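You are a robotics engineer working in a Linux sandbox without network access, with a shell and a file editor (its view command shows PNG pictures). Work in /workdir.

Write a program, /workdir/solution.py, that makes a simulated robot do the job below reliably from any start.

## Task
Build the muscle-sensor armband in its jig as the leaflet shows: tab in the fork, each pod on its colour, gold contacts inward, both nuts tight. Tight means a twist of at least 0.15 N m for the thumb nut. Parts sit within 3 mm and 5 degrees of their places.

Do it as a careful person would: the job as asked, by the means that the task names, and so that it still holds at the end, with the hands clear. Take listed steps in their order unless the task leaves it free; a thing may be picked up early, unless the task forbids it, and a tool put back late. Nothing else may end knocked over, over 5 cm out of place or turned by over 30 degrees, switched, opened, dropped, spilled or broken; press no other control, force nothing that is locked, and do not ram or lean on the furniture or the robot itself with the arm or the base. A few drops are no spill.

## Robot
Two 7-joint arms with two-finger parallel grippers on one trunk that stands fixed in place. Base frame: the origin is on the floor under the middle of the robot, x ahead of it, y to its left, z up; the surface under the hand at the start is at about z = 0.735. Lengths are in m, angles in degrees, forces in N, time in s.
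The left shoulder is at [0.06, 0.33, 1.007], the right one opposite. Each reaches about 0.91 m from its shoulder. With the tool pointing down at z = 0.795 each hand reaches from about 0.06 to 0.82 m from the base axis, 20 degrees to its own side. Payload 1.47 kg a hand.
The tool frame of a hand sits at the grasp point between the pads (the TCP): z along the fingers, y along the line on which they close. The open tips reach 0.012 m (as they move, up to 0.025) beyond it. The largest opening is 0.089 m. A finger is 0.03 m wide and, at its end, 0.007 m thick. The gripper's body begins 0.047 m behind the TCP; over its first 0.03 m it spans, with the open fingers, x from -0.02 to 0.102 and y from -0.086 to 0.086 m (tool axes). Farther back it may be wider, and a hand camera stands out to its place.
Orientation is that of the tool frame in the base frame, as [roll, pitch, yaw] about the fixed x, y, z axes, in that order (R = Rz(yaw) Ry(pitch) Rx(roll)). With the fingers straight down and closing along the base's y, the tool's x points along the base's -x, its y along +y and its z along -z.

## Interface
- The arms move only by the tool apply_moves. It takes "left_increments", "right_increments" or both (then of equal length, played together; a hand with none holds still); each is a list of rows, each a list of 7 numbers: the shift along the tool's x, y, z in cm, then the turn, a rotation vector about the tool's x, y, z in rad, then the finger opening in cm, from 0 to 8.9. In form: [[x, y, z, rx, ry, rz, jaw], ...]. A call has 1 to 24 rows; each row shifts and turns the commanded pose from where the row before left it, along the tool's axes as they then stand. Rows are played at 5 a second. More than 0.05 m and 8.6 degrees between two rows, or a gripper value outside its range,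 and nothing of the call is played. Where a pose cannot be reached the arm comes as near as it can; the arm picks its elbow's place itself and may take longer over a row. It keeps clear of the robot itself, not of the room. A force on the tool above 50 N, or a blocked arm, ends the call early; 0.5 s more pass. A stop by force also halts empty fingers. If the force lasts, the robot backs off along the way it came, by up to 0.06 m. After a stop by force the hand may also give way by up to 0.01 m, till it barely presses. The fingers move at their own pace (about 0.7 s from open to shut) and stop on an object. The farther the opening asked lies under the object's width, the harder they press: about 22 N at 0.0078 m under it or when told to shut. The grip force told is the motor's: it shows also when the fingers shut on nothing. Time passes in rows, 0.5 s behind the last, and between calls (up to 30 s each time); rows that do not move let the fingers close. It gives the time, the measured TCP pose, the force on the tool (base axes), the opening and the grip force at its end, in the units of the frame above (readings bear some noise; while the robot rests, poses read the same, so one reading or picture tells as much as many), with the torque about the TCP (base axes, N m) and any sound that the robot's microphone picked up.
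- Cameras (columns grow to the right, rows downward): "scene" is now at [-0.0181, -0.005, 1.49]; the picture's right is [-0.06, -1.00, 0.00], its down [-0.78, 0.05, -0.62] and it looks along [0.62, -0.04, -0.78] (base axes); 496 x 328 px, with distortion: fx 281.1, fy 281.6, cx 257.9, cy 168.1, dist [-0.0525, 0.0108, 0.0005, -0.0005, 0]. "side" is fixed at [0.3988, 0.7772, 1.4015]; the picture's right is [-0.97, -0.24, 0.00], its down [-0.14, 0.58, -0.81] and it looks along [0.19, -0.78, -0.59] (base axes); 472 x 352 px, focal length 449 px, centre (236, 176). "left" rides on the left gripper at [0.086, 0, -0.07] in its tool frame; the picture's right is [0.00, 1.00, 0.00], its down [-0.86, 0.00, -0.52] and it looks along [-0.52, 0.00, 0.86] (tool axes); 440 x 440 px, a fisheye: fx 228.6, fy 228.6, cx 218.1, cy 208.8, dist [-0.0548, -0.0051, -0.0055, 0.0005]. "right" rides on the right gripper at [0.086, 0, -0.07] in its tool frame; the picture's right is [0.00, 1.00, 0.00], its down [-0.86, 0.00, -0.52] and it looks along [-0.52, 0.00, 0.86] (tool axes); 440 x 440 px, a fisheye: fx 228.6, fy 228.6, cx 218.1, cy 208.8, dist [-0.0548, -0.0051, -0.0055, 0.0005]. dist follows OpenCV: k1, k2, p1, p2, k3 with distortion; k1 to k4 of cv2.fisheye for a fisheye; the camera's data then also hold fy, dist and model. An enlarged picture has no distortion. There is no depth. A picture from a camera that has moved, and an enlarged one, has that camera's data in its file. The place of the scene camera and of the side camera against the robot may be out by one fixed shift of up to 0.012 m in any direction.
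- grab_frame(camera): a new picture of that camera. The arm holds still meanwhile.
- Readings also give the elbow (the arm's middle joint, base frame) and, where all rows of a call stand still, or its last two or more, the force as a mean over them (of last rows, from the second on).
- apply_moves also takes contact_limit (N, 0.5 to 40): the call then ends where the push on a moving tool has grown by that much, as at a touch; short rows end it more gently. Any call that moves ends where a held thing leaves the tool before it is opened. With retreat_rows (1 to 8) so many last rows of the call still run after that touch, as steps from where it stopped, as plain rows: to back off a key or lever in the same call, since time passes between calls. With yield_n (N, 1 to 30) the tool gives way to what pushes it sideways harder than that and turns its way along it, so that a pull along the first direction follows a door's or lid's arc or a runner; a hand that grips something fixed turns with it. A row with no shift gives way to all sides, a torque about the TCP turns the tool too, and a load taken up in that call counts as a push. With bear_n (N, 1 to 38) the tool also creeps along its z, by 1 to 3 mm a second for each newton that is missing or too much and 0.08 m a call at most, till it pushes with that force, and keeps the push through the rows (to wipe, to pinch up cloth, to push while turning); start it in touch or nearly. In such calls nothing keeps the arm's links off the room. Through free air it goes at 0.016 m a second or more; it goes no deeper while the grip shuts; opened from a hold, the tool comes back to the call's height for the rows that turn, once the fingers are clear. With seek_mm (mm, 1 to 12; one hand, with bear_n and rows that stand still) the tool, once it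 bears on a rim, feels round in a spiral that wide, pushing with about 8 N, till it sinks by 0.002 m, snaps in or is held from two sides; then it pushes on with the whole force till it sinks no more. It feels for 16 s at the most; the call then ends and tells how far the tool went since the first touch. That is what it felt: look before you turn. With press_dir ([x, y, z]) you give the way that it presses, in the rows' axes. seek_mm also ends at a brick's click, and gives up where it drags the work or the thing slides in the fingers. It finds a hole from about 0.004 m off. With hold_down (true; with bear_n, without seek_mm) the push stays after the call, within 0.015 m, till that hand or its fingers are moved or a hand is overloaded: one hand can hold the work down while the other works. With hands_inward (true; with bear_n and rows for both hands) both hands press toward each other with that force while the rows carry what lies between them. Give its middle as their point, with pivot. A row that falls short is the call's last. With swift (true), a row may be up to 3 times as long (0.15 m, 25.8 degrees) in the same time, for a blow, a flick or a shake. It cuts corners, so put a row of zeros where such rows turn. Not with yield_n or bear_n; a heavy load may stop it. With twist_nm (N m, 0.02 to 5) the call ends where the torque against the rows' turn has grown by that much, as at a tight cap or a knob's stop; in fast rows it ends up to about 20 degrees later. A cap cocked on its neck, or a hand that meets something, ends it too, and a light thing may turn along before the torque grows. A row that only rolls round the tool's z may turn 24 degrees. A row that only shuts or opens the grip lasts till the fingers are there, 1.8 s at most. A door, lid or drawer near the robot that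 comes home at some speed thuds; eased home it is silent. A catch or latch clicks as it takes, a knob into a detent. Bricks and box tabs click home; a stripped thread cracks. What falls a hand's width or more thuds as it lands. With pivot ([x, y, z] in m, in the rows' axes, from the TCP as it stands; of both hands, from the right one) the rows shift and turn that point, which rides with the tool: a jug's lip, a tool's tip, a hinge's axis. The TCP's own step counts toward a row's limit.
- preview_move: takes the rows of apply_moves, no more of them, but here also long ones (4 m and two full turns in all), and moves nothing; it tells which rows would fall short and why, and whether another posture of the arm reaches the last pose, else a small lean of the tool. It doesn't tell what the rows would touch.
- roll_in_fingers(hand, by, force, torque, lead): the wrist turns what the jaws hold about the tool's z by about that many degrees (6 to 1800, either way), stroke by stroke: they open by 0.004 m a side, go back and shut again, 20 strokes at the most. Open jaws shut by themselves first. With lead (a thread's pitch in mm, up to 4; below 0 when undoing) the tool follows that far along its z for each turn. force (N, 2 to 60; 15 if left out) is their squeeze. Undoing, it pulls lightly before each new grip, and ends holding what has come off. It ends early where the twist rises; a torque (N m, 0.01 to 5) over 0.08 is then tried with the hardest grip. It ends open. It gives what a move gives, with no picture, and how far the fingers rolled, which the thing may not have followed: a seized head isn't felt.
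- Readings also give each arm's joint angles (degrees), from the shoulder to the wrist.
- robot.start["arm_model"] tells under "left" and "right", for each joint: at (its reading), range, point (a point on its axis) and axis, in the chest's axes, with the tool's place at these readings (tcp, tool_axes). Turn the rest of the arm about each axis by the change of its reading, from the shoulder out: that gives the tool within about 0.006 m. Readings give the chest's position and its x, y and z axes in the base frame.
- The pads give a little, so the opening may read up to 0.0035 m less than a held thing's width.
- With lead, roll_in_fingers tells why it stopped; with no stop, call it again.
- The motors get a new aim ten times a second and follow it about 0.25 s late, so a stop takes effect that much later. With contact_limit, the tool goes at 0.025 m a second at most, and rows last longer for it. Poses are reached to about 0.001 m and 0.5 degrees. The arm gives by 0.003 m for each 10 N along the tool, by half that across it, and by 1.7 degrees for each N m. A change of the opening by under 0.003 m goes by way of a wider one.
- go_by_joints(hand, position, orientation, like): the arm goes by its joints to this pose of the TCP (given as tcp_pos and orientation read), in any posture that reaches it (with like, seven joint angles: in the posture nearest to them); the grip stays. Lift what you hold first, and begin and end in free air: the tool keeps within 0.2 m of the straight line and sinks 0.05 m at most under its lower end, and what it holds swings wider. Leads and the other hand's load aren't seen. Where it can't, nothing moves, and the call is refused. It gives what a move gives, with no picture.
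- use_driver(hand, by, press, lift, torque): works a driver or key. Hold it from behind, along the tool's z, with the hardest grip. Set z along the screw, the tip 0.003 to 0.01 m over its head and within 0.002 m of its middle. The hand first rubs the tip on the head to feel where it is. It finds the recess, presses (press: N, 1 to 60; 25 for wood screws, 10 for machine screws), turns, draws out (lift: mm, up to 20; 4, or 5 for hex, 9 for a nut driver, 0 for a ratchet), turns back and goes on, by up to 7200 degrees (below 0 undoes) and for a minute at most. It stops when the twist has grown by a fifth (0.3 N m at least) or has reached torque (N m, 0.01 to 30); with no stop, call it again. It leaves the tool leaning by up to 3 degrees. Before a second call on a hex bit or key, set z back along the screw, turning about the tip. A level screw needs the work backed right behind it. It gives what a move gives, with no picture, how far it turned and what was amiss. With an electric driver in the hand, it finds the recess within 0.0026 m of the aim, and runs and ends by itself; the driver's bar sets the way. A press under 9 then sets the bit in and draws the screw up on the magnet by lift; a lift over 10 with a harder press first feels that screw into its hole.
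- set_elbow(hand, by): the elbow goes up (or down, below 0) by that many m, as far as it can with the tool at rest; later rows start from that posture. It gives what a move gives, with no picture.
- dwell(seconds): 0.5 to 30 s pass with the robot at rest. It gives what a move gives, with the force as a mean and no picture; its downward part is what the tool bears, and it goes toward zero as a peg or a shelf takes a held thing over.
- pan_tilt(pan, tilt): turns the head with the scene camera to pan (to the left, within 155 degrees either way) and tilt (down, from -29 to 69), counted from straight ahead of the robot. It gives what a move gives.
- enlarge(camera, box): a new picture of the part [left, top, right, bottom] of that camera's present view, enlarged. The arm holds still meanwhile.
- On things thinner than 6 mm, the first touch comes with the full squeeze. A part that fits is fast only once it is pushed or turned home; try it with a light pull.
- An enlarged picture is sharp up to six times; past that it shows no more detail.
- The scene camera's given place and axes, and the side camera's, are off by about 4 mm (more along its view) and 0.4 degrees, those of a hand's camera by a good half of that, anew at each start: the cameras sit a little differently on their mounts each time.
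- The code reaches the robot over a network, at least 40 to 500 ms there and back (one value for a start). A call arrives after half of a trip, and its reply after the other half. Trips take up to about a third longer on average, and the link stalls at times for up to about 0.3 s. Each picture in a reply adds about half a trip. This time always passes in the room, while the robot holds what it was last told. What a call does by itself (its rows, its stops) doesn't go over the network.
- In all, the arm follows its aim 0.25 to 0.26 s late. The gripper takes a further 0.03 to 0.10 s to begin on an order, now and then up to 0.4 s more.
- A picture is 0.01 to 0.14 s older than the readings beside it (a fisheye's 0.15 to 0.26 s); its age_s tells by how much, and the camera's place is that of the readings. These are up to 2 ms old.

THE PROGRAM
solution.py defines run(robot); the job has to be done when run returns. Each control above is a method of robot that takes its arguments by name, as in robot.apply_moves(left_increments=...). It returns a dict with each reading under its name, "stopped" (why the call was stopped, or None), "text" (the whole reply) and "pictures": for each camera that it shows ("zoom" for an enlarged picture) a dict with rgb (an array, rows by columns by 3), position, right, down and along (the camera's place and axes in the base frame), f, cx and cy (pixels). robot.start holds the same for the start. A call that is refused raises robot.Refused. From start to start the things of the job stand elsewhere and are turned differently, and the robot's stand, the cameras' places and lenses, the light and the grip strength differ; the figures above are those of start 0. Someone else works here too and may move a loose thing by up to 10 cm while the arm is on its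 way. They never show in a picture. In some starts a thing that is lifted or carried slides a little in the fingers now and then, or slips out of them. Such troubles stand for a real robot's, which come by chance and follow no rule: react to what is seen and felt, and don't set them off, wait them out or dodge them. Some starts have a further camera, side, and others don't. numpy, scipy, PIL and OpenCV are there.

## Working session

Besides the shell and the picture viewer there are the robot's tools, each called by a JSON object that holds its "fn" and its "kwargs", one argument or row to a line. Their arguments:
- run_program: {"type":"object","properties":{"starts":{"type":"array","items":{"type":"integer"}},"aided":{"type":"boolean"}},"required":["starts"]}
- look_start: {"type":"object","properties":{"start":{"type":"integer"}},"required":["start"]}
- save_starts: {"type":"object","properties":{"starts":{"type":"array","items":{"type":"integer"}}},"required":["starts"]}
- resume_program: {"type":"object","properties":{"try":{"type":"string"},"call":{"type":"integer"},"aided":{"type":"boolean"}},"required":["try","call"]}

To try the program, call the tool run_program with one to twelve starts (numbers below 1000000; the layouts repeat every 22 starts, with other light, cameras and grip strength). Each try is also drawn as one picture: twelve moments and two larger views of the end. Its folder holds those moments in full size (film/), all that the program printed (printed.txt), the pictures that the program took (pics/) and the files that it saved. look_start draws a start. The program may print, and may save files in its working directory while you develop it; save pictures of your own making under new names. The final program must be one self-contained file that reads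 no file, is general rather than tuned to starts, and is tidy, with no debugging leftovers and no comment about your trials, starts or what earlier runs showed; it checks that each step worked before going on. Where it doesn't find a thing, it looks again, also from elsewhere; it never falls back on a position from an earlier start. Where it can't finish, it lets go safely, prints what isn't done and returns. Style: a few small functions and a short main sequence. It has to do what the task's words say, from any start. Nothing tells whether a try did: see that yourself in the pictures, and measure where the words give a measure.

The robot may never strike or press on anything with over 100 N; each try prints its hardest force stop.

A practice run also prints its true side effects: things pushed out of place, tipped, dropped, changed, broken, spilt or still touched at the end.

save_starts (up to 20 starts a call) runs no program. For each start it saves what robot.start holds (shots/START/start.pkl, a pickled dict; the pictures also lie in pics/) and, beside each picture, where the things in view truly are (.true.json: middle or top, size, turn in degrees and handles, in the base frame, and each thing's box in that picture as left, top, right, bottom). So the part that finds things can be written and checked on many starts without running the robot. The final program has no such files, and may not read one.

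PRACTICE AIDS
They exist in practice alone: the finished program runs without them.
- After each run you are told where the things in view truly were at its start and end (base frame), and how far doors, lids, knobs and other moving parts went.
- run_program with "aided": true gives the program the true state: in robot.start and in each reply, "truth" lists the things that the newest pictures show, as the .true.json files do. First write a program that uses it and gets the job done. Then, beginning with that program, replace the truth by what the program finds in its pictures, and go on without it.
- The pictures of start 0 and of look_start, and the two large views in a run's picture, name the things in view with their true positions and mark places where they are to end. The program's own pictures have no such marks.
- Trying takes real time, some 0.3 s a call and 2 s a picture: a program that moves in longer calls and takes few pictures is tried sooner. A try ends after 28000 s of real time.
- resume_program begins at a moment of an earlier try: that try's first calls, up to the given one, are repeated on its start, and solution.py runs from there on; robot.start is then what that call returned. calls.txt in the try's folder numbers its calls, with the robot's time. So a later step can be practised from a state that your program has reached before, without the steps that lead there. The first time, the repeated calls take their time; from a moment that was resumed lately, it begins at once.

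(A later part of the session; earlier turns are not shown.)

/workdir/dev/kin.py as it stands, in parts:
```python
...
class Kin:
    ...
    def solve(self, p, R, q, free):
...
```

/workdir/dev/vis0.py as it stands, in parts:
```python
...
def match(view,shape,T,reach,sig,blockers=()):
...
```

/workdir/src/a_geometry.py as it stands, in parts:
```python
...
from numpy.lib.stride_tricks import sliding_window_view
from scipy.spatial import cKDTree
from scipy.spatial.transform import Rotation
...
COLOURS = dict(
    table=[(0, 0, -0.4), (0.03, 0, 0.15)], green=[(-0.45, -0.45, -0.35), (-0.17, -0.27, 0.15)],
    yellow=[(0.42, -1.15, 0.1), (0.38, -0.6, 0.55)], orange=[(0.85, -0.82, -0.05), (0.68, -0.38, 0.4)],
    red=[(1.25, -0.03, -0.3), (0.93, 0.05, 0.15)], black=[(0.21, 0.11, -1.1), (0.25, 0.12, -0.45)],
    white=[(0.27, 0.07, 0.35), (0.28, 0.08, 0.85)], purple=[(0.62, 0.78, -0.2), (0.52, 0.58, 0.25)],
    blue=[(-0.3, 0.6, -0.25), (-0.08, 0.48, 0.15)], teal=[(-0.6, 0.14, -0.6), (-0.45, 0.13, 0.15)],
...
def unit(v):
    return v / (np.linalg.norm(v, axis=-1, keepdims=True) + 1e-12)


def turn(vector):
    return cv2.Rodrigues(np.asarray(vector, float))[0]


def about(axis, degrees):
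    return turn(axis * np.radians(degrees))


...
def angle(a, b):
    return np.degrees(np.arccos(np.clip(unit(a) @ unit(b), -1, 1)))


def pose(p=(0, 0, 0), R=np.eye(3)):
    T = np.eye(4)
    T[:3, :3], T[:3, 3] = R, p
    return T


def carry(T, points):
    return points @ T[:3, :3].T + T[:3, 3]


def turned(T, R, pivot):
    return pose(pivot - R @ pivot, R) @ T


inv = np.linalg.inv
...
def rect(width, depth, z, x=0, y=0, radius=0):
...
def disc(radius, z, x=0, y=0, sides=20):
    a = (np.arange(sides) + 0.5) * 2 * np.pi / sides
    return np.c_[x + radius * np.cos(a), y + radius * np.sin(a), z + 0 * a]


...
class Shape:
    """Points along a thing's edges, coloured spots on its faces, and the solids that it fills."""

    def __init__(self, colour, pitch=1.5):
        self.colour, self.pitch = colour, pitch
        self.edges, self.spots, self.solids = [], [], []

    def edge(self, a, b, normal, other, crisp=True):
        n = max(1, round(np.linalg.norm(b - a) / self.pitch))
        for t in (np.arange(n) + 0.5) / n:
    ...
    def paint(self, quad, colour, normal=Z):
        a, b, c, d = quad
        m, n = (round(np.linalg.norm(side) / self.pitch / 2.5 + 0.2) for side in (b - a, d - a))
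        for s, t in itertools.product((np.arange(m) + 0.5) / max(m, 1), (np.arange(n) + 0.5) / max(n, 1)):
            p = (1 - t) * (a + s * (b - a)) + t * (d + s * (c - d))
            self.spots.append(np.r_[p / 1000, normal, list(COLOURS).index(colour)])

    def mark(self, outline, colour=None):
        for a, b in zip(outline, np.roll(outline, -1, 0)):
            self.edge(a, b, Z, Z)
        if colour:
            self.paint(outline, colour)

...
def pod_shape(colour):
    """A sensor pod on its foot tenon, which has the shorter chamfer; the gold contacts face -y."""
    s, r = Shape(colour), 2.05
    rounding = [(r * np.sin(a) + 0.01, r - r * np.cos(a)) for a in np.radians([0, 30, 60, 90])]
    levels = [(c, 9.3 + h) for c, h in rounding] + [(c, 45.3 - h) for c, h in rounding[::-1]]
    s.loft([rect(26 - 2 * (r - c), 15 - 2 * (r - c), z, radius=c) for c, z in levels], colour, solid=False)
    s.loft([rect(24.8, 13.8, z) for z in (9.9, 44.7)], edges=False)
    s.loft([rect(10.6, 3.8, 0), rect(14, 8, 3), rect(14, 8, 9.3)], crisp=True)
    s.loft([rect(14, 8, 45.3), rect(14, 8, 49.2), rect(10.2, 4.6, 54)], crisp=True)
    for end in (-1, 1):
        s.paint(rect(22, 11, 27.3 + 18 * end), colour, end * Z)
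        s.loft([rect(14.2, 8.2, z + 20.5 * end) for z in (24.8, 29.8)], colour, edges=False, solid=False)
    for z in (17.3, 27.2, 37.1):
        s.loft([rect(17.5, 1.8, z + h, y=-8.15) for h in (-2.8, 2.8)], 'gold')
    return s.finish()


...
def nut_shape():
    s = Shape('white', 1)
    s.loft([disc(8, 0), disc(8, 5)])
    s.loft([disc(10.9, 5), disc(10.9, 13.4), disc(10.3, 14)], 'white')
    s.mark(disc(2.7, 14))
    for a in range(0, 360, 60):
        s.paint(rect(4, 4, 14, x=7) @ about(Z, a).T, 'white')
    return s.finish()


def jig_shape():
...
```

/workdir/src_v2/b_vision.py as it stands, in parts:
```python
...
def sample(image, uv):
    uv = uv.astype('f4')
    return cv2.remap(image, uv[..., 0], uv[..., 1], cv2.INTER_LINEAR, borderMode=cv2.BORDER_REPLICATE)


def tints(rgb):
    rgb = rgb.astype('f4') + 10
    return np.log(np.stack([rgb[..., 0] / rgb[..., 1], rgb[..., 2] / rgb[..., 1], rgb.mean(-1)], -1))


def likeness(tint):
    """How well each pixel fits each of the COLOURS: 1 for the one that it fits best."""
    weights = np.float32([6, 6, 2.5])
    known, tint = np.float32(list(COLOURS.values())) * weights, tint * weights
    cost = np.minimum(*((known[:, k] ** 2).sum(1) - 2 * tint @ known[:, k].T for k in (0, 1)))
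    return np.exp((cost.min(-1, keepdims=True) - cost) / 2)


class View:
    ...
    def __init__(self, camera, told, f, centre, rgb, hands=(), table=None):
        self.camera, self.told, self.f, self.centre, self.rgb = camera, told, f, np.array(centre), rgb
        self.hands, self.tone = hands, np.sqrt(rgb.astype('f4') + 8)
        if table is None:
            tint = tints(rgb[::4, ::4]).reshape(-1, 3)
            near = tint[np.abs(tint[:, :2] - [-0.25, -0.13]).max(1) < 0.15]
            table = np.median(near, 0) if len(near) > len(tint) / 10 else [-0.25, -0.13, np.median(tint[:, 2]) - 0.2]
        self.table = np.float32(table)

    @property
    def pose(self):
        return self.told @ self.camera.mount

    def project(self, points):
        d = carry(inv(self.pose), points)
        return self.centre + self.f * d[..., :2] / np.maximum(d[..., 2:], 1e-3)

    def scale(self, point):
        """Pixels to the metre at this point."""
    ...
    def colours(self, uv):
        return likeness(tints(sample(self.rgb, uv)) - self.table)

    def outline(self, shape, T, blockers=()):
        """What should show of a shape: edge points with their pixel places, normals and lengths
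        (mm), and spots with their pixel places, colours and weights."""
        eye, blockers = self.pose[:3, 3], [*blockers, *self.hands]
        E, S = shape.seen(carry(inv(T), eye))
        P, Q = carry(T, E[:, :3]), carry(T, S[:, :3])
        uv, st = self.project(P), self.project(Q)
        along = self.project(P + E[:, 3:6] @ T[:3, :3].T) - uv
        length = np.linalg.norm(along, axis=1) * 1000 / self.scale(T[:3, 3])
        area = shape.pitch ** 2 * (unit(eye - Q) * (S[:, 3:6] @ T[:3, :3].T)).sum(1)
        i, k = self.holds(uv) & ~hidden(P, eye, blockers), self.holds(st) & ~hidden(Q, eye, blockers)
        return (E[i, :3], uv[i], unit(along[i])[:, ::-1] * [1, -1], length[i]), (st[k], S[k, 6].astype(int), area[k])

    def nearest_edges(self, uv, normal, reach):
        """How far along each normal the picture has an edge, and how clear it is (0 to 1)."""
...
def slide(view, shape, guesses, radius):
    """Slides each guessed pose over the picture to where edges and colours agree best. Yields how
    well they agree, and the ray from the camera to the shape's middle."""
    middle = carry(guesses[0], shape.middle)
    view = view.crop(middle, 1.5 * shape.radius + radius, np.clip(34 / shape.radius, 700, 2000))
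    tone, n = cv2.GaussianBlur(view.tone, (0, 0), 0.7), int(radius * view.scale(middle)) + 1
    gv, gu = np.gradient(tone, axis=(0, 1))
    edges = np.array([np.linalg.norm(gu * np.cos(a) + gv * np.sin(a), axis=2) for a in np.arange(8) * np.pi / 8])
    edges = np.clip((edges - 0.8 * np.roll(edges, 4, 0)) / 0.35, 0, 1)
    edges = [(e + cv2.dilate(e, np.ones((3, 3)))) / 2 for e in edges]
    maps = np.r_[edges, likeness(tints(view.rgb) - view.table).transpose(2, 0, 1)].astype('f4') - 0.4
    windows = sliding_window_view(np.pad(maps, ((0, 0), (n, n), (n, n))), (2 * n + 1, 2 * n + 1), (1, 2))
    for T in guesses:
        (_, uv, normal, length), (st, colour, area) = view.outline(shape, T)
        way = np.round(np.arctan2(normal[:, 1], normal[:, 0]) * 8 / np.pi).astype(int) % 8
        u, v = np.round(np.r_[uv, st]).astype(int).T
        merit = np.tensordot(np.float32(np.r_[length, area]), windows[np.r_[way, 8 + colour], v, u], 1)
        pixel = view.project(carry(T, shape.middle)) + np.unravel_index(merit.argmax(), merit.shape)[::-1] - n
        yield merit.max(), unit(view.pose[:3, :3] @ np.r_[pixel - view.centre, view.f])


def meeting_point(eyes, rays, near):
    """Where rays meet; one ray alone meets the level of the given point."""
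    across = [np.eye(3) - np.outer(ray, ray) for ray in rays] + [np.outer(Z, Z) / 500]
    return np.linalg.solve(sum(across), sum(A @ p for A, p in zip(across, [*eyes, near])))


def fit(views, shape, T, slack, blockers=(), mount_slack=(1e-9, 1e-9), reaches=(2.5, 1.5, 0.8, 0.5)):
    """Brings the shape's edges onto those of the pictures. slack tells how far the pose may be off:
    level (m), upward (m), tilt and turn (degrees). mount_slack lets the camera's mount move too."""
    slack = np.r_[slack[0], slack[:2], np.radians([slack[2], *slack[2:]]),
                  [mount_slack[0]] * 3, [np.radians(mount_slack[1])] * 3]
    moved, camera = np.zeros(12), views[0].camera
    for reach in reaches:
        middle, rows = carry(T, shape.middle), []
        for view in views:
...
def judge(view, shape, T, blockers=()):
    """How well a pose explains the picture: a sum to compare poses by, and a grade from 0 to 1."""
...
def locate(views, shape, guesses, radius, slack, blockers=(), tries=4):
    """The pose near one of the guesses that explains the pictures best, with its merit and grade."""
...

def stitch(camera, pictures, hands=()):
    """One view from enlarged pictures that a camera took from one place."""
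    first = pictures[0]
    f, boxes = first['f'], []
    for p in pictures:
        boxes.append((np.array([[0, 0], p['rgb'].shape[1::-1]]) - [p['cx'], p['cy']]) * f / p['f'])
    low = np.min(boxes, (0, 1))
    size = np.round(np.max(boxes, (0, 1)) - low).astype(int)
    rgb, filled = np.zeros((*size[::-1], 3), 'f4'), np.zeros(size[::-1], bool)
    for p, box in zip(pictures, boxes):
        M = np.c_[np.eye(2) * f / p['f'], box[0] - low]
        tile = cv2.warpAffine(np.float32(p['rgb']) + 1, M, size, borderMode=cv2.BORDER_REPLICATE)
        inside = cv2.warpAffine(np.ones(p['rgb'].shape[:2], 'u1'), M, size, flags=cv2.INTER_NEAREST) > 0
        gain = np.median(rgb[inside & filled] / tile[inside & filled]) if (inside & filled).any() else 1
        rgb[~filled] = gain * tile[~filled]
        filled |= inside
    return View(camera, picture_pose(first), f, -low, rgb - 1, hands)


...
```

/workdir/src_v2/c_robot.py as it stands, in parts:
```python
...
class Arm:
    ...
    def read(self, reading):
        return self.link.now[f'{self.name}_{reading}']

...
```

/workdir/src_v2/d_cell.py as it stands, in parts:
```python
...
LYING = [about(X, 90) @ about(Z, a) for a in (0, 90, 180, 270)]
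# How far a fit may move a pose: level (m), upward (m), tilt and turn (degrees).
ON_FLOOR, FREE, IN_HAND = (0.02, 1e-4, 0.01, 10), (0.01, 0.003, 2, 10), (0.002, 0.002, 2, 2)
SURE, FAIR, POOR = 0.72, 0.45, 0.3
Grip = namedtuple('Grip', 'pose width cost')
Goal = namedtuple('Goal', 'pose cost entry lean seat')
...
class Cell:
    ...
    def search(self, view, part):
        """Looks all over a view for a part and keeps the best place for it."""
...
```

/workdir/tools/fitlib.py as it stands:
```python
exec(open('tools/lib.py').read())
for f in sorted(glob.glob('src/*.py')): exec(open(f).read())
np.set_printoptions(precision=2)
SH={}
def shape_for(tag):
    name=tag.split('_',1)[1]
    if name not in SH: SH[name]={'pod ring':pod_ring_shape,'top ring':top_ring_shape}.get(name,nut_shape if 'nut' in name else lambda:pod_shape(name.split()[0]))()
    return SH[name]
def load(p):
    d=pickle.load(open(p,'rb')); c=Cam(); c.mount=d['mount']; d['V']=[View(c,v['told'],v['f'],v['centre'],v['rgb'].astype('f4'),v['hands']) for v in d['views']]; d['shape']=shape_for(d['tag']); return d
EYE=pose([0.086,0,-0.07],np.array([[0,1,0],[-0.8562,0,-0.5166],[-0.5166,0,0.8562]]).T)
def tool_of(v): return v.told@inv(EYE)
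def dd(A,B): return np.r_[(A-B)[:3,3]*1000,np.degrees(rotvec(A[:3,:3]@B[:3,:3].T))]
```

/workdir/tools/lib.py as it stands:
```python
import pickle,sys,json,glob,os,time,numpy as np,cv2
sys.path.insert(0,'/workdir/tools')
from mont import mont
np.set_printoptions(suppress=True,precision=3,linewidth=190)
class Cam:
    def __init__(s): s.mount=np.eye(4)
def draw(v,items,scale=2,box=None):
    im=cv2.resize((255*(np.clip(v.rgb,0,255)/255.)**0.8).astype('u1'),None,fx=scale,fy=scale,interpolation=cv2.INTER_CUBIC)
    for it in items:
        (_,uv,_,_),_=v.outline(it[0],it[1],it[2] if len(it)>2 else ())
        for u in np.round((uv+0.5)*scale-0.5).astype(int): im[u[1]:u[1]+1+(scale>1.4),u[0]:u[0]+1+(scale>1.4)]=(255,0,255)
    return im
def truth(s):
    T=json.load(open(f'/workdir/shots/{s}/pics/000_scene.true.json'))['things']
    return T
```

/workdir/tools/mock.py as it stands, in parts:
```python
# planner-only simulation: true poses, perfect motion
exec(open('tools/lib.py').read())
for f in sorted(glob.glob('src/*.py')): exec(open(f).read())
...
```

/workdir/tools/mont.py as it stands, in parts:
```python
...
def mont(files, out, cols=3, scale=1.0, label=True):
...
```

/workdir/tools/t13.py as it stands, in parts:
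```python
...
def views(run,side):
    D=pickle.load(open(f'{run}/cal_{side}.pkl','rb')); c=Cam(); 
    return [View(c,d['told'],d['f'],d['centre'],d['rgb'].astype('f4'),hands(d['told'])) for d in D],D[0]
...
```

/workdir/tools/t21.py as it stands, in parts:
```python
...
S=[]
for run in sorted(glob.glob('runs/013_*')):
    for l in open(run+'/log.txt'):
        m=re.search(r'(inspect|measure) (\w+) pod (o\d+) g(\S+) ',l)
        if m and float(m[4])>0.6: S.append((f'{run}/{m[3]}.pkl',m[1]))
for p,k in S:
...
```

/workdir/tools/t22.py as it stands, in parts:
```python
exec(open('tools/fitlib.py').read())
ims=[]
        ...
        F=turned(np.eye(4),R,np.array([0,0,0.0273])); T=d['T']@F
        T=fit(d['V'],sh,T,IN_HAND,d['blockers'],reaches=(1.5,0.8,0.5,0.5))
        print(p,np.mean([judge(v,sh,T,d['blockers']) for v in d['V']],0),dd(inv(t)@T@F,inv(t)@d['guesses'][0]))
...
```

View /workdir/v/a.jpg

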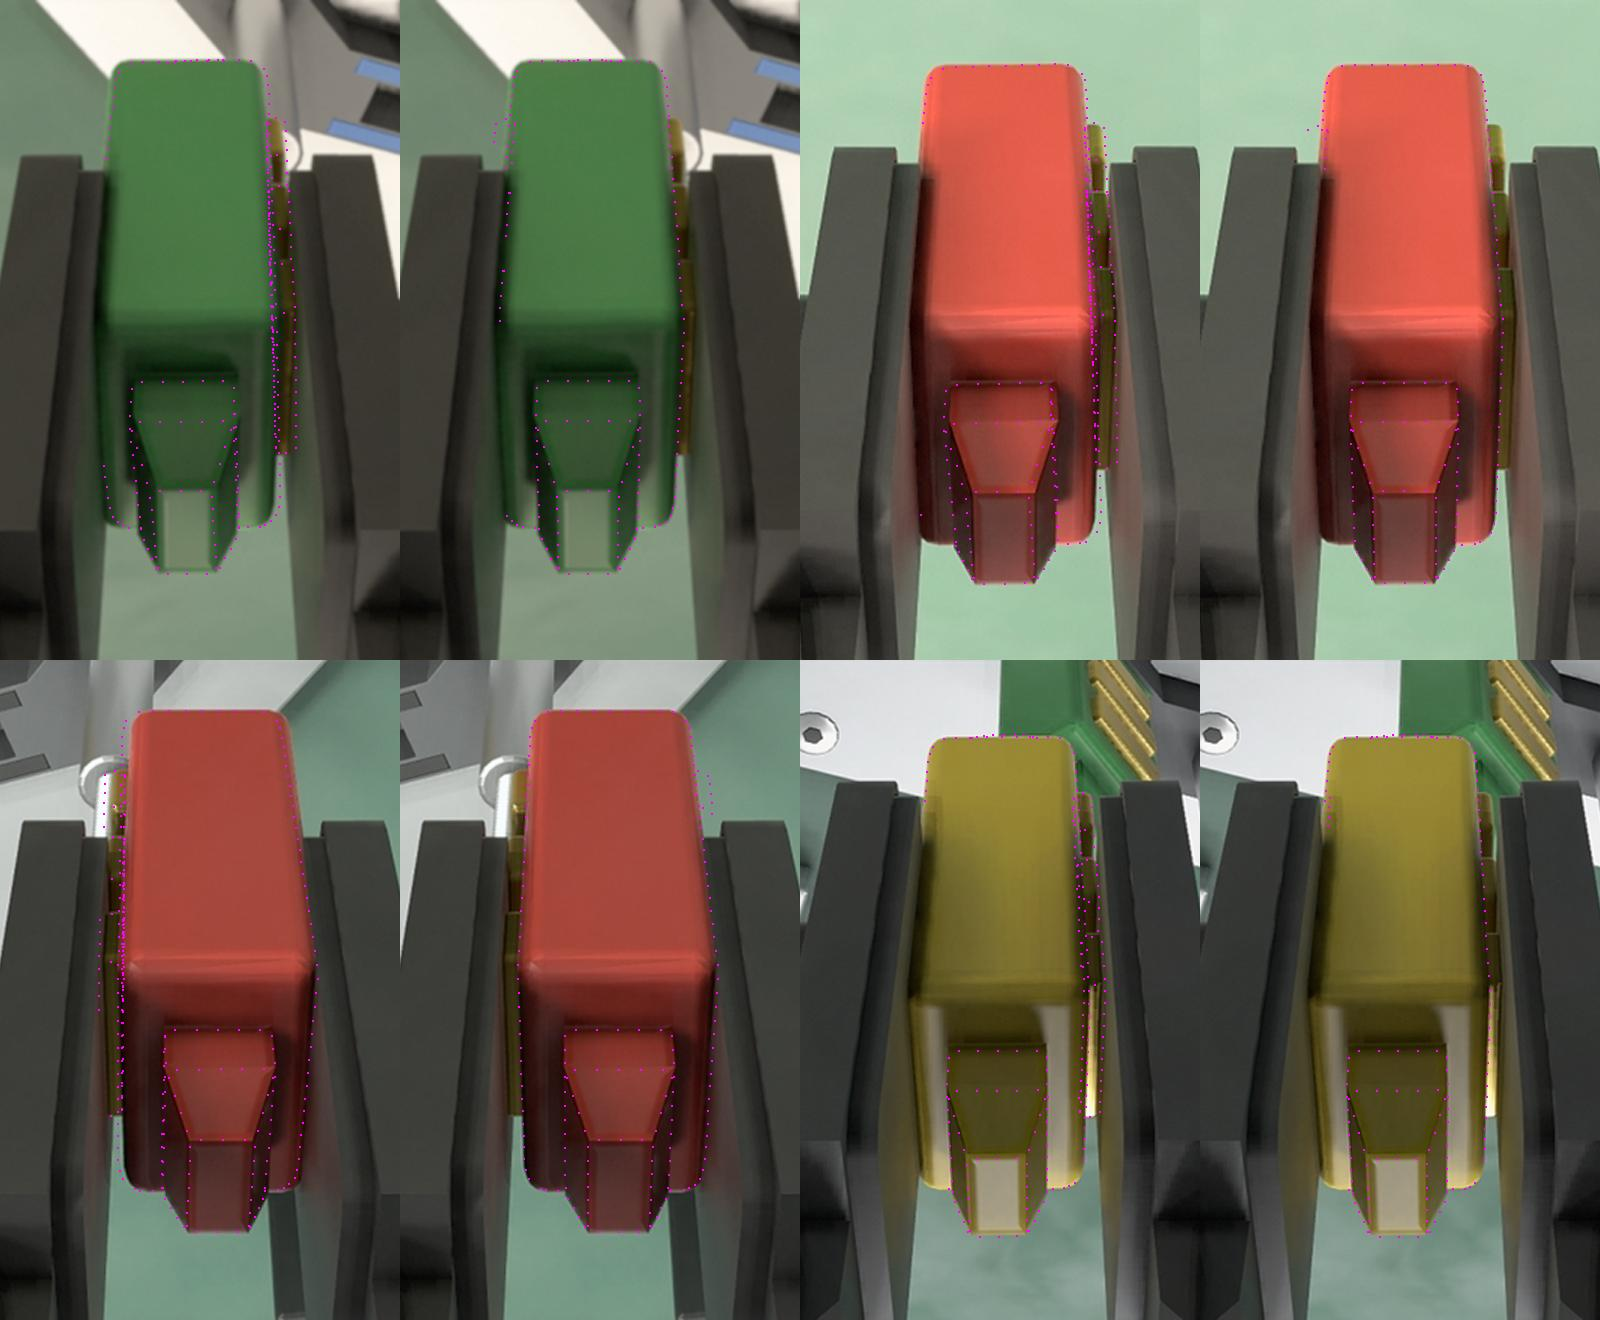

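```bash
cd /workdir && sed -i "s/s.loft(\[rect(17.5, 1.8, z + h, y=-8.15) for h in (-2.8, 2.8)\], 'gold')/s.loft([rect(17.5, 2.5, z + h, y=-7.75) for h in (-2.8, 2.8)], 'gold')/" src/a_geometry.py && cat > tools/t23.py <<'EOF'
exec(open('tools/fitlib.py').read())
import re
S=[]
for run in sorted(glob.glob('runs/013_*')):
    for l in open(run+'/log.txt'):
        m=re.search(r'(measure) (\w+) pod (o\d+) g(\S+) ',l)
        if m and float(m[4])>0.55 and not (run[-1]=='3' and m[2]=='green'): S.append((f'{run}/{m[3]}.pkl',m[1]))
A=[]
for p,k in S:
    d=load(p); sh=d['shape']; t=tool_of(d['V'][0]); G=d['guesses'][0]
    res=[]
    T,m,g=locate(d['V'],sh,[G],0.004,IN_HAND,d['blockers'])
    for dy in (-1,1):
        T2=fit(d['V'],sh,pose(t[:3,1]*dy*0.0008)@G,IN_HAND,d['blockers'],reaches=(1.5,0.8,0.5,0.5)); res.append((T2,*judge(d['V'][0],sh,T2,d['blockers'])))
    T2,m2,g2=max(res,key=lambda r:r[1])
    def rep(T):
        h=inv(t)@T; ax=np.abs(h[1,:3]).argmax(); v=h[:3,ax]*np.sign(h[1,ax])
        return np.r_[carry(h,np.array([0,-0.00075,0.0273]))[1]*1000,np.degrees(v[[0,2]])]
    print(p[9:],d['colour'],'%.2f %.0f'%(g,m),rep(T),'| %.2f %.0f'%(g2,m2),rep(T2),'<<<' if m2>m+6 else '',flush=True); A.append(np.r_[g,rep(T),g2,rep(T2)])
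print(np.mean(A,0),np.std(A,0))
EOF
OMP_NUM_THREADS=1 python3 tools/t23.py
```

```text
start1/o013.pkl yellow 0.86 107 [ 0.27  0.36 -0.28] | 0.86 107 [ 0.27  0.36 -0.28] 
start1/o017.pkl purple 0.64 95 [ 0.21  0.22 -0.04] | 0.60 82 [ 0.15  0.43 -0.17] 
start1/o025.pkl green 0.63 64 [ 0.28 -0.07 -0.09] | 0.63 65 [ 0.28 -0.08 -0.08] 
start1/o029.pkl green 0.82 88 [ 0.09 -0.21  0.1 ] | 0.82 88 [ 0.09 -0.21  0.1 ] 
start1/o030.pkl green 0.65 60 [ 0.65  3.48 -0.76] | 0.65 60 [ 0.61  3.28 -0.82] 
start1/o031.pkl green 0.77 79 [ 0.15  0.22 -0.25] | 0.70 63 [ 0.28  2.35 -1.35] 
start1/o032.pkl green 0.79 82 [ 0.1  -0.04 -0.06] | 0.71 67 [ 0.2   1.65 -0.88] 
start1/o036.pkl yellow 0.86 83 [ 0.32 -0.01  0.16] | 0.85 82 [ 0.32 -0.    0.17] 
start1/o040.pkl orange 0.84 86 [0.29 0.03 0.  ] | 0.84 87 [0.28 0.01 0.02] 
start1/o044.pkl red 0.91 91 [-0.12  0.41  0.11] | 0.91 91 [-0.12  0.42  0.11] 
start1/o048.pkl red 0.82 84 [ 0.29  0.05 -0.13] | 0.83 85 [ 0.29  0.06 -0.13] 
start1/o052.pkl black 0.80 94 [ 0.31  0.33 -0.34] | 0.77 87 [ 0.33  0.43 -0.5 ] 
start2/o013.pkl green 0.84 124 [0.19 0.16 0.05] | 0.84 124 [0.2  0.19 0.04] 
start2/o017.pkl black 0.85 84 [-0.05 -0.46 -0.15] | 0.86 86 [-0.05 -0.29 -0.34] 
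start2/o025.pkl green 0.86 90 [-0.09 -0.19  0.96] | 0.87 91 [-0.08 -0.07  0.86] 
start2/o030.pkl yellow 0.80 56 [ 0.49  0.47 -0.74] | 0.79 54 [ 0.66  0.78 -1.08] 
start2/o031.pkl yellow 0.82 60 [ 0.35  0.08 -0.71] | 0.81 58 [ 0.06 -0.36 -0.22] 
start2/o032.pkl yellow 0.81 58 [ 0.37  0.08 -0.72] | 0.79 54 [ 0.57  0.61 -0.94] 
start2/o036.pkl yellow 0.75 66 [ 0.32 -0.1  -0.37] | 0.74 62 [ 0.31 -0.08 -0.33] 
start2/o048.pkl yellow 0.61 51 [-1.1  -0.33  0.43] | 0.52 24 [-0.01 -1.01  1.22] 
start2/o052.pkl yellow 0.65 63 [0.28 1.08 0.5 ] | 0.80 90 [ 0.04 -0.17  0.13] <<<
start2/o053.pkl yellow 0.65 63 [0.39 1.86 0.05] | 0.81 91 [ 0.02 -0.12  0.11] <<<
start2/o061.pkl red 0.87 96 [-0.03 -0.11  0.43] | 0.86 95 [-0.01 -0.2   0.47] 
start2/o062.pkl red 0.84 100 [-0.02 -0.13  0.34] | 0.86 101 [ 0.01 -0.21  0.38] 
start2/o063.pkl red 0.85 94 [ 0.04 -0.21  0.21] | 0.67 62 [-0.19 -0.45  0.17] 
start2/o064.pkl red 0.88 110 [-0.03 -0.17  0.2 ] | 0.82 98 [ 0.21 -0.02 -0.54] 
start2/o070.pkl red 0.92 131 [ 0.19  0.02 -0.47] | 0.92 131 [ 0.19  0.02 -0.48] 
start2/o074.pkl red 0.84 151 [-0.06 -0.04  0.83] | 0.84 150 [-0.05  0.02  0.81] 
start2/o078.pkl red 0.87 100 [ 0.27  0.33 -0.38] | 0.87 100 [ 0.27  0.33 -0.37] 
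start2/o079.pkl red 0.86 99 [ 0.28  0.2  -0.31] | 0.86 99 [ 0.28  0.24 -0.31] 
start2/o080.pkl red 0.86 96 [ 0.28  0.23 -0.34] | 0.86 96 [ 0.28  0.24 -0.32] 
start2/o081.pkl red 0.86 100 [ 0.23  0.14 -0.23] | 0.87 100 [ 0.23  0.13 -0.21] 
start2/o087.pkl red 0.85 95 [ 0.32  0.17 -1.52] | 0.69 63 [-0.81 -0.08  1.13] 
start2/o088.pkl red 0.88 97 [ 0.33  0.12 -1.33] | 0.69 67 [-0.16  0.14 -0.07] 
start2/o089.pkl red 0.87 95 [ 0.33  0.13 -1.12] | 0.86 94 [ 0.32  0.09 -1.11] 
start2/o090.pkl red 0.88 102 [ 0.32  0.1  -0.92] | 0.87 101 [ 0.33  0.1  -0.92] 
start3/o013.pkl white 0.70 72 [-0.04 -0.13 -1.29] | 0.69 72 [-0.04 -0.14 -1.27] 
start3/o034.pkl yellow 0.69 96 [-0.14 -0.4  -0.37] | 0.70 100 [-0.06 -0.11 -0.12] 
start3/o038.pkl yellow 0.84 189 [-0.19 -1.48  0.39] | 0.84 189 [-0.19 -1.47  0.34] 
start3/o042.pkl yellow 0.90 95 [ 0.13 -0.15  0.18] | 0.58 47 [-0.11  0.1  -1.71] 
start3/o046.pkl orange 0.88 90 [-0.25 -0.24 -0.33] | 0.88 90 [-0.25 -0.27 -0.33] 
start3/o050.pkl red 0.87 103 [-0.1  -0.3  -0.11] | 0.87 103 [-0.1  -0.3  -0.11] 
start3/o054.pkl red 0.88 97 [ 0.11 -0.02  0.12] | 0.88 96 [ 0.11 -0.03  0.13] 
start3/o058.pkl black 0.73 72 [ 0.24  2.37 -1.94] | 0.80 74 [ 0.1   0.15 -0.76] 
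start3/o062.pkl white 0.62 54 [-0.16 -2.45  1.56] | 0.83 96 [-0.12  0.38 -0.34] <<<
start3/o066.pkl purple 0.85 88 [ 0.16 -0.24 -0.65] | 0.70 59 [ 0.17 -0.11 -0.75] 
start3/o067.pkl purple 0.71 65 [-0.11 -1.38 -0.9 ] | 0.85 86 [ 0.18  0.19 -0.85] <<<
start3/o071.pkl purple 0.87 101 [-0.18 -0.07  0.5 ] | 0.87 102 [-0.18 -0.1   0.51] 
start3/o075.pkl blue 0.89 88 [ 0.19 -0.   -0.56] | 0.89 88 [ 0.19 -0.   -0.55] 
start3/o076.pkl blue 0.89 87 [ 0.17 -0.08 -0.2 ] | 0.56 38 [ 1.59 -0.1  -0.01] 
start4/o013.pkl yellow 0.84 97 [0.07 0.26 0.24] | 0.84 96 [0.07 0.26 0.25] 
start4/o017.pkl white 0.77 107 [0.19 0.3  0.15] | 0.77 100 [0.28 0.25 0.01] 
start4/o025.pkl green 0.86 100 [0.08 0.28 1.26] | 0.87 101 [0.08 0.25 1.24] 
start4/o029.pkl yellow 0.72 73 [0.15 0.24 0.37] | 0.73 73 [0.14 0.22 0.38] 
start4/o033.pkl orange 0.93 89 [0.36 0.2  0.04] | 0.93 89 [0.36 0.21 0.04] 
start4/o037.pkl red 0.69 104 [ 0.27  0.42 -0.04] | 0.69 104 [ 0.28  0.41 -0.03] 
start4/o041.pkl red 0.88 89 [ 0.51  0.25 -0.59] | 0.87 86 [ 0.49  0.19 -0.59] 
start4/o045.pkl black 0.75 71 [ 0.47  2.15 -0.98] | 0.59 46 [-0.01  0.29 -0.65] 
start4/o046.pkl black 0.80 79 [ 0.22  0.52 -0.33] | 0.80 79 [ 0.22  0.51 -0.33] 
start4/o050.pkl white 0.77 81 [ 0.11  0.1  -0.38] | 0.76 78 [ 0.11  0.08 -0.36] 
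start4/o054.pkl purple 0.87 97 [0.06 0.14 0.32] | 0.83 92 [ 0.06 -0.    0.4 ] 
start4/o058.pkl blue 0.84 93 [ 0.14 -0.03 -0.01] | 0.84 92 [ 0.15  0.04 -0.04] 
[ 0.81  0.14  0.14 -0.17  0.79  0.15  0.15 -0.18] [0.08 0.25 0.79 0.62 0.1  0.29 0.63 0.59]
```

```bash
cd /workdir && python3 - <<'EOF'
p='src/a_geometry.py'; s=open(p).read()
s=s.replace('''from scipy.spatial import cKDTree''','''from scipy.linalg import block_diag
from scipy.spatial import cKDTree''')
s=s.replace('''    def __init__(self, colour, pitch=1.5):
        self.colour, self.pitch = colour, pitch
        self.edges, self.spots, self.solids = [], [], []
''','''    def __init__(self, colour, pitch=1.5):
        self.colour, self.pitch = colour, pitch
        self.edges, self.spots, self.solids, self.flips = [], [], [], []
''')
s=s.replace('''    """Points along a thing's edges, coloured spots on its faces, and the solids that it fills."""''','''    """Points along a thing's edges, coloured spots on its faces, the solids that it fills, and the
    half turns after which it looks nearly the same."""''')
s=s.replace('''for h in (-2.8, 2.8)], 'gold')
''','''for h in (-2.8, 2.8)], 'gold')
    s.flips = [turned(np.eye(4), about(axis, 180), 0.0273 * Z) for axis in (Y, Z, X)]
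''')
s=s.replace('''        s.paint(rect(4, 4, 14, x=7) @ about(Z, a).T, 'white')
''','''        s.paint(rect(4, 4, 14, x=7) @ about(Z, a).T, 'white')
        s.paint(rect(4, 4, 0, x=5.5) @ about(Z, a).T, 'white', -Z)
    s.flips = [turned(np.eye(4), about(Y, 180), 0.007 * Z)]
''')
s=s.replace('''    def mark(self, outline, colour=None):
        for a, b in zip(outline, np.roll(outline, -1, 0)):
            self.edge(a, b, Z, Z)
''','''    def mark(self, outline, colour=None, normal=Z):
        for a, b in zip(outline, np.roll(outline, -1, 0)):
            self.edge(a, b, normal, normal)
''')
s=s.replace('''    s.mark(disc(2.7, 14))
''','''    s.mark(disc(2.7, 14))
    s.mark(disc(2.7, 0), normal=-Z)
''')
open(p,'w').write(s)

p='src/b_vision.py'; s=open(p).read()
s=s.replace('''def likeness(tint):
    """How well each pixel fits each of the COLOURS: 1 for the one that it fits best."""
    weights = np.float32([6, 6, 2.5])
    known, tint = np.float32(list(COLOURS.values())) * weights, tint * weights
''','''def table_tint(camera, rgb):
    """The table's tint in a picture, and how much brightness may count: little if it shows no table."""
    tint = tints(rgb[::4, ::4]).reshape(-1, 3)
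    table = tint[np.abs(tint[:, :2] - [-0.25, -0.13]).max(1) < 0.15]
    if len(table) > len(tint) / 10:
        camera.cast = np.median(table[:, :2], 0)
        return np.float32([*camera.cast, np.median(table[:, 2]), 2.5])
    return np.float32([*camera.cast, np.median(tint[:, 2]) - 0.2, 0.8])


def likeness(rgb, table):
    """How well each pixel fits each of the COLOURS: 1 for the one that it fits best."""
    weights = np.float32([6, 6, table[3]])
    known, tint = np.float32(list(COLOURS.values())) * weights, (tints(rgb) - table[:3]) * weights
''')
a=s.index('        if table is None:'); b=s.index('    @property\n    def pose')
s=s[:a]+'''        self.table = table_tint(camera, rgb) if table is None else table

'''+s[b:]
s=s.replace("likeness(tints(sample(self.rgb, uv)) - self.table)","likeness(sample(self.rgb, uv), self.table)").replace("likeness(tints(view.rgb) - view.table)","likeness(view.rgb, view.table)")
s=s.replace('''        """What should show of a shape: edge points with their pixel places, normals and lengths
        (mm), and spots with their pixel places, colours and weights."""''','''        """What should show of a shape: edge points with their pixel places, normals and lengths
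        (mm); spots with their pixel places, colours and weights; and the share that is in sight."""''')
s=s.replace('''        return (E[i, :3], uv[i], unit(along[i])[:, ::-1] * [1, -1], length[i]), (st[k], S[k, 6].astype(int), area[k])
''','''        edges = E[i, :3], uv[i], unit(along[i])[:, ::-1] * [1, -1], length[i]
        return edges, (st[k], S[k, 6].astype(int), area[k]), i.mean() if i.any() else 0
''')
s=s.replace("(_, uv, normal, length), (st, colour, area) = view.outline(shape, T)","(_, uv, normal, length), (st, colour, area), _ = view.outline(shape, T)")
a=s.index('def fit('); b=s.index('def stitch')
s=s[:a]+'''def slack(mm, degrees, R=np.eye(3)):
    """How far a pose may be off along and about each of three axes."""
    return block_diag(R * mm / 1000, R * np.radians(degrees))


def fit(views, shape, T, play, blockers=(), mount_play=np.zeros((6, 6)), reaches=(2.5, 1.5, 0.8, 0.5)):
    """Brings the shape's edges onto those of the pictures, sought within ever smaller reaches (mm).
    The camera's mount may be given some play too."""
    play, moved, camera = block_diag(play, mount_play), np.zeros(12), views[0].camera
    for reach in reaches:
        middle, rows = carry(T, shape.middle), []
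        for view in views:
            points, uv, normal, length = view.outline(shape, T, blockers)[0]
            if len(uv):
                scale, eye, P = view.scale(middle), view.pose, carry(T, points)
                pixels = max(2, round(reach * scale / 1000))
                off, clear = view.nearest_edges(uv, normal, pixels)
                d = carry(inv(eye), P)
                g = view.f * np.c_[normal, -(normal * d[:, :2]).sum(1) / d[:, 2]] / d[:, 2:]
                w = g @ eye[:3, :3].T
                rows.append(np.c_[w, np.cross(P - middle, w), -g, -np.cross(d, g), off,
                                  clear * length / 2, np.full(len(uv), pixels / 3)])
        if not rows:
            break
        rows, step = np.concatenate(rows), np.zeros(12)
        J, (off, weight, width) = rows[:, :12] @ play, rows[:, 12:].T
        for _ in range(6):
            w = weight / (1 + ((J @ step - off) / width) ** 2) ** 2
            step = np.linalg.solve(J.T @ (J * w[:, None]) + np.eye(12), J.T @ (w * off) - moved)
        moved, step = moved + step, play @ step
        T = pose(step[:3]) @ turned(T, turn(step[3:6]), middle)
        camera.mount = camera.mount @ pose(step[6:9], turn(step[9:]))
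    return T


def judge(view, shape, T, blockers=()):
    """How well a pose explains the picture: a merit to compare poses by, and a grade from 0 to 1."""
    (_, uv, normal, length), (st, colour, area), share = view.outline(shape, T, blockers)
    if share < 0.1 or not len(st):
        return 0, 0
    width = max(1.2, view.scale(T[:3, 3]) * 0.0004)
    off, clear = view.nearest_edges(uv, normal, round(2 * width))
    edge = clear * np.exp(-(off / width) ** 2)
    tint = view.colours(st[None])[0, np.arange(len(st)), colour]
    own = area * (colour == list(COLOURS).index(shape.colour)) + 1e-9
    grade = np.average(edge, weights=length) * np.average(tint, weights=own) ** 0.5 * min(1, share / 0.45)
    return length @ (edge - 0.5) + area @ (tint - 0.4), grade


Match = namedtuple('Match', 'pose merit grade')


def best_match(views, shape, starts, play, blockers=()):
    """The best of the fits from these poses."""
    fits = (fit(views, shape, T, play, blockers) for T in starts)
    return max((Match(T, *np.mean([judge(view, shape, T, blockers) for view in views], 0)) for T in fits),
               key=lambda match: match.merit)


def locate(views, shape, guesses, radius, play, blockers=(), tries=4, also=()):
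    """The best match within a radius of the guesses, or right at one of the further poses."""
    slid, starts = zip(guesses, *(slide(view, shape, guesses, radius) for view in views)), list(also)
    spread = play[:3, :3] @ play[:3, :3].T
    follow = spread @ inv(spread + 5e-7 * np.eye(3))
    for T, *hits in sorted(slid, key=lambda row: -sum(merit for merit, _ in row[1:]))[:tries]:
        middle = carry(T, shape.middle)
        met = meeting_point([view.pose[:3, 3] for view in views], [ray for _, ray in hits], middle)
        starts.append(pose(follow @ (met - middle)) @ T)
    return best_match(views, shape, starts, play, blockers)


def way_round(views, shape, match, flips, play, blockers):
    """The match, or one of its flips if that is clearly better."""
    other = best_match(views, shape, [match.pose @ flip for flip in flips], play, blockers) if flips else match
    return other if other.merit > match.merit + 2 and other.grade > match.grade else match


'''+s[b:]
open(p,'w').write(s)
p='tools/lib.py'; s=open(p).read()
s=s.replace("def __init__(s): s.mount=np.eye(4)","def __init__(s): s.mount=np.eye(4); s.cast=(-0.25,-0.13)").replace("(_,uv,_,_),_=v.outline(it[0],it[1],it[2] if len(it)>2 else ())","uv=v.outline(it[0],it[1],it[2] if len(it)>2 else ())[0][1]")
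open(p,'w').write(s)
EOF
grep -n "ON_FLOOR\|FREE\|IN_HAND" src/*.py
```

```text
src/d_cell.py:8:ON_FLOOR, FREE, IN_HAND = (0.02, 1e-4, 0.01, 10), (0.01, 0.003, 2, 10), (0.002, 0.002, 2, 2)
src/d_cell.py:164:                T, _, grade = locate([view], part.shape, guesses, 0.03, ON_FLOOR, blockers, 3)
src/d_cell.py:178:                    locate([view], part.shape, [part.pose], 0.003, ON_FLOOR, self.blockers(part))[2] < 0.35:
src/d_cell.py:198:        T, _, grade = locate(views, shape, [part.pose, *self.rest_poses(part, part.middle)], 0.02, FREE, blockers, 5)
src/d_cell.py:203:                T, _, grade = locate(views, shape, guesses, 0.015, FREE, blockers)
src/e_task.py:141:    T, merit, grade = locate(views, part.shape, [part.pose], 0.004, IN_HAND, blockers)
src/e_task.py:144:    other = locate(views, part.shape, guesses, 0.008, IN_HAND, blockers)
```

```bash
cd /workdir && python3 - <<'EOF'
p='src/b_vision.py'; s=open(p).read()
s=s.replace('''def fit(views, shape, T, play''','''ON_FLOOR, UNEVEN, ANYHOW = slack([20, 20, 0.1], [0.01, 0.01, 10]), slack([10, 10, 3], [2, 2, 10]), slack(10, 10)
SURE, FAIR, POOR = 0.72, 0.5, 0.3


def fit(views, shape, T, play''')
s=s.replace('''def stitch(''','''def recognise(views, shape, T, guesses, blockers):
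    """The match for a shape that is expected at T, but may lie otherwise or lean on something."""
    match, middle = locate(views, shape, guesses, 0.02, UNEVEN, blockers, also=[T]), carry(T, shape.middle)
    if match.grade < SURE - 0.1 and shape.flips:
        guesses = [pose(middle - R @ shape.middle, R) for R in Rotation.random(400, random_state=0).as_matrix()]
        match = locate(views, shape, guesses, 0.025, ANYHOW, blockers, 8, [match.pose])
    for _ in range(2):
        match = way_round(views, shape, match, shape.flips, ANYHOW, blockers)
        if match.grade > (SURE - 0.05 if shape.flips else FAIR):
            break
        guesses = [turned(match.pose, turn(0.005 / shape.radius * np.array(tip)), carry(match.pose, shape.middle))
                   for tip in itertools.product((0, -1, 1, -2, 2), (0, -1, 1, -2, 2), (0, -1, 1))]
        match = locate(views, shape, guesses, 0.015, ANYHOW, blockers, also=[match.pose])
    return match


def stitch(''')
open(p,'w').write(s)
p='src/d_cell.py'; s=open(p).read()
s=s.replace('''# How far a fit may move a pose: level (m), upward (m), tilt and turn (degrees).
ON_FLOOR, FREE, IN_HAND = (0.02, 1e-4, 0.01, 10), (0.01, 0.003, 2, 10), (0.002, 0.002, 2, 2)
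SURE, FAIR, POOR = 0.72, 0.45, 0.3
''','')
open(p,'w').write(s)
EOF
cat > tools/t24.py <<'EOF'
exec(open('tools/fitlib.py').read())
ims=[]
for p in sys.argv[2:]:
    d=load(p); sh=d['shape']; t=time.time()
    if not d['tag'].startswith('inspect'): continue
    m=recognise(d['V'],sh,d['guesses'][0],d['guesses'][1:],d['blockers'])
    e=dd(m.pose,d['T']); e[:3]=1000*(carry(m.pose,sh.middle)-carry(d['T'],sh.middle))
    print(p[9:],d['tag'],'g %.2f m %.0f'%(m.grade,m.merit),'share',np.array([v.outline(sh,m.pose,d['blockers'])[2] for v in d['V']]),'tbl',d['V'][0].table[3],'tilt %.0f'%angle(m.pose[:3,2],Z),e.round(1),'%.0fs'%(time.time()-t),'<<<' if np.abs(e).max()>3 else '',flush=True)
    if sys.argv[1]=='1': ims+=[draw(v,[(sh,m.pose,d['blockers'])],1) for v in d['V']]
if ims: mont(ims,'v/a.jpg',6,0.7,False)
EOF
export OMP_NUM_THREADS=1; python3 tools/t24.py 1 runs/013_start1/o0{57,63,59,61,65,67}.pkl runs/013_start2/o0{33,65,91,82,84,86,93,45}.pkl runs/013_start3/o024.pkl
```

```text
start1/o057.pkl inspect_white pod g 0.76 m 71 share [0.92 0.98] tbl 0.8 tilt 0 [  19.4  -26.8    6.6  -39.3 -116.3   58.6] 9s <<<
start1/o063.pkl inspect_white pod g 0.35 m 61 share [0.71 0.62] tbl 0.8 tilt 89 [  8.  -19.5 -10.5  -2.3 -59.4  44.8] 29s <<<
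start1/o059.pkl inspect_white pod g 0.27 m 44 share [0.96 0.77] tbl 2.5 tilt 98 [  12.7   -0.8   33.8   13.4   18.6 -178.5] 30s <<<
start1/o061.pkl inspect_white pod g 0.19 m 54 share [0.3  0.23] tbl 2.5 tilt 70 [-2.1  1.2  1.2  3.1 32.2  9.2] 30s <<<
start1/o065.pkl inspect_white pod g 0.25 m 35 share [1.   0.77] tbl 2.5 tilt 74 [ 26.3  -4.7  19.5 -19.8 -13.1  13.1] 35s <<<
start1/o067.pkl inspect_white pod g 0.34 m 70 share [1. 1.] tbl 2.5 tilt 69 [   0.6    0.4   -3.6   38.    77.6 -154. ] 31s <<<
start2/o033.pkl inspect_yellow pod g 0.81 m 55 share [0.65 0.36] tbl 0.8 tilt 90 [-30.9 -33.2  21.7  73.9  -6.4 -43.3] 26s <<<
start2/o065.pkl inspect_red pod g 0.79 m 66 share [0.51 0.43] tbl 0.8 tilt 91 [  -3.3    0.2    3.1   19.5  -14.3 -169. ] 26s <<<
start2/o091.pkl inspect_red pod g 0.70 m 74 share [0.4  0.44] tbl 2.5 tilt 102 [ 0.1  0.8  0.3  7.1  5.9 -6.3] 25s <<<
start2/o082.pkl inspect_red pod g 0.45 m 26 share [0.96 0.99] tbl 2.5 tilt 164 [  -1.7    4.9   20.6 -144.2  -53.1   90.6] 27s <<<
start2/o084.pkl inspect_red pod g 0.54 m 47 share [0.59 0.69] tbl 2.5 tilt 88 [   8.8    5.7    7.2  -74.8   58.4 -142.1] 27s <<<
start2/o086.pkl inspect_red pod g 0.57 m 47 share [0.64 0.64] tbl 2.5 tilt 85 [  3.2   4.4   2.5  55.5 -72.7  23.7] 25s <<<
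start2/o093.pkl inspect_red pod g 0.84 m 169 share [1. 1.] tbl 0.8 tilt 106 [-0.1  0.1  0.2 -1.9  0.2 -1.2] 6s 
start2/o045.pkl inspect_yellow pod g 0.87 m 101 share [1. 1.] tbl 2.5 tilt 91 [  0.   -0.    0.  177.9  26.3   1.6] 6s <<<
start3/o024.pkl inspect_green pod g 0.87 m 125 share [0.69 0.77] tbl 2.5 tilt 90 [ -0.1   0.2   0.2   0.6  -0.3 179.9] 6s <<<
```

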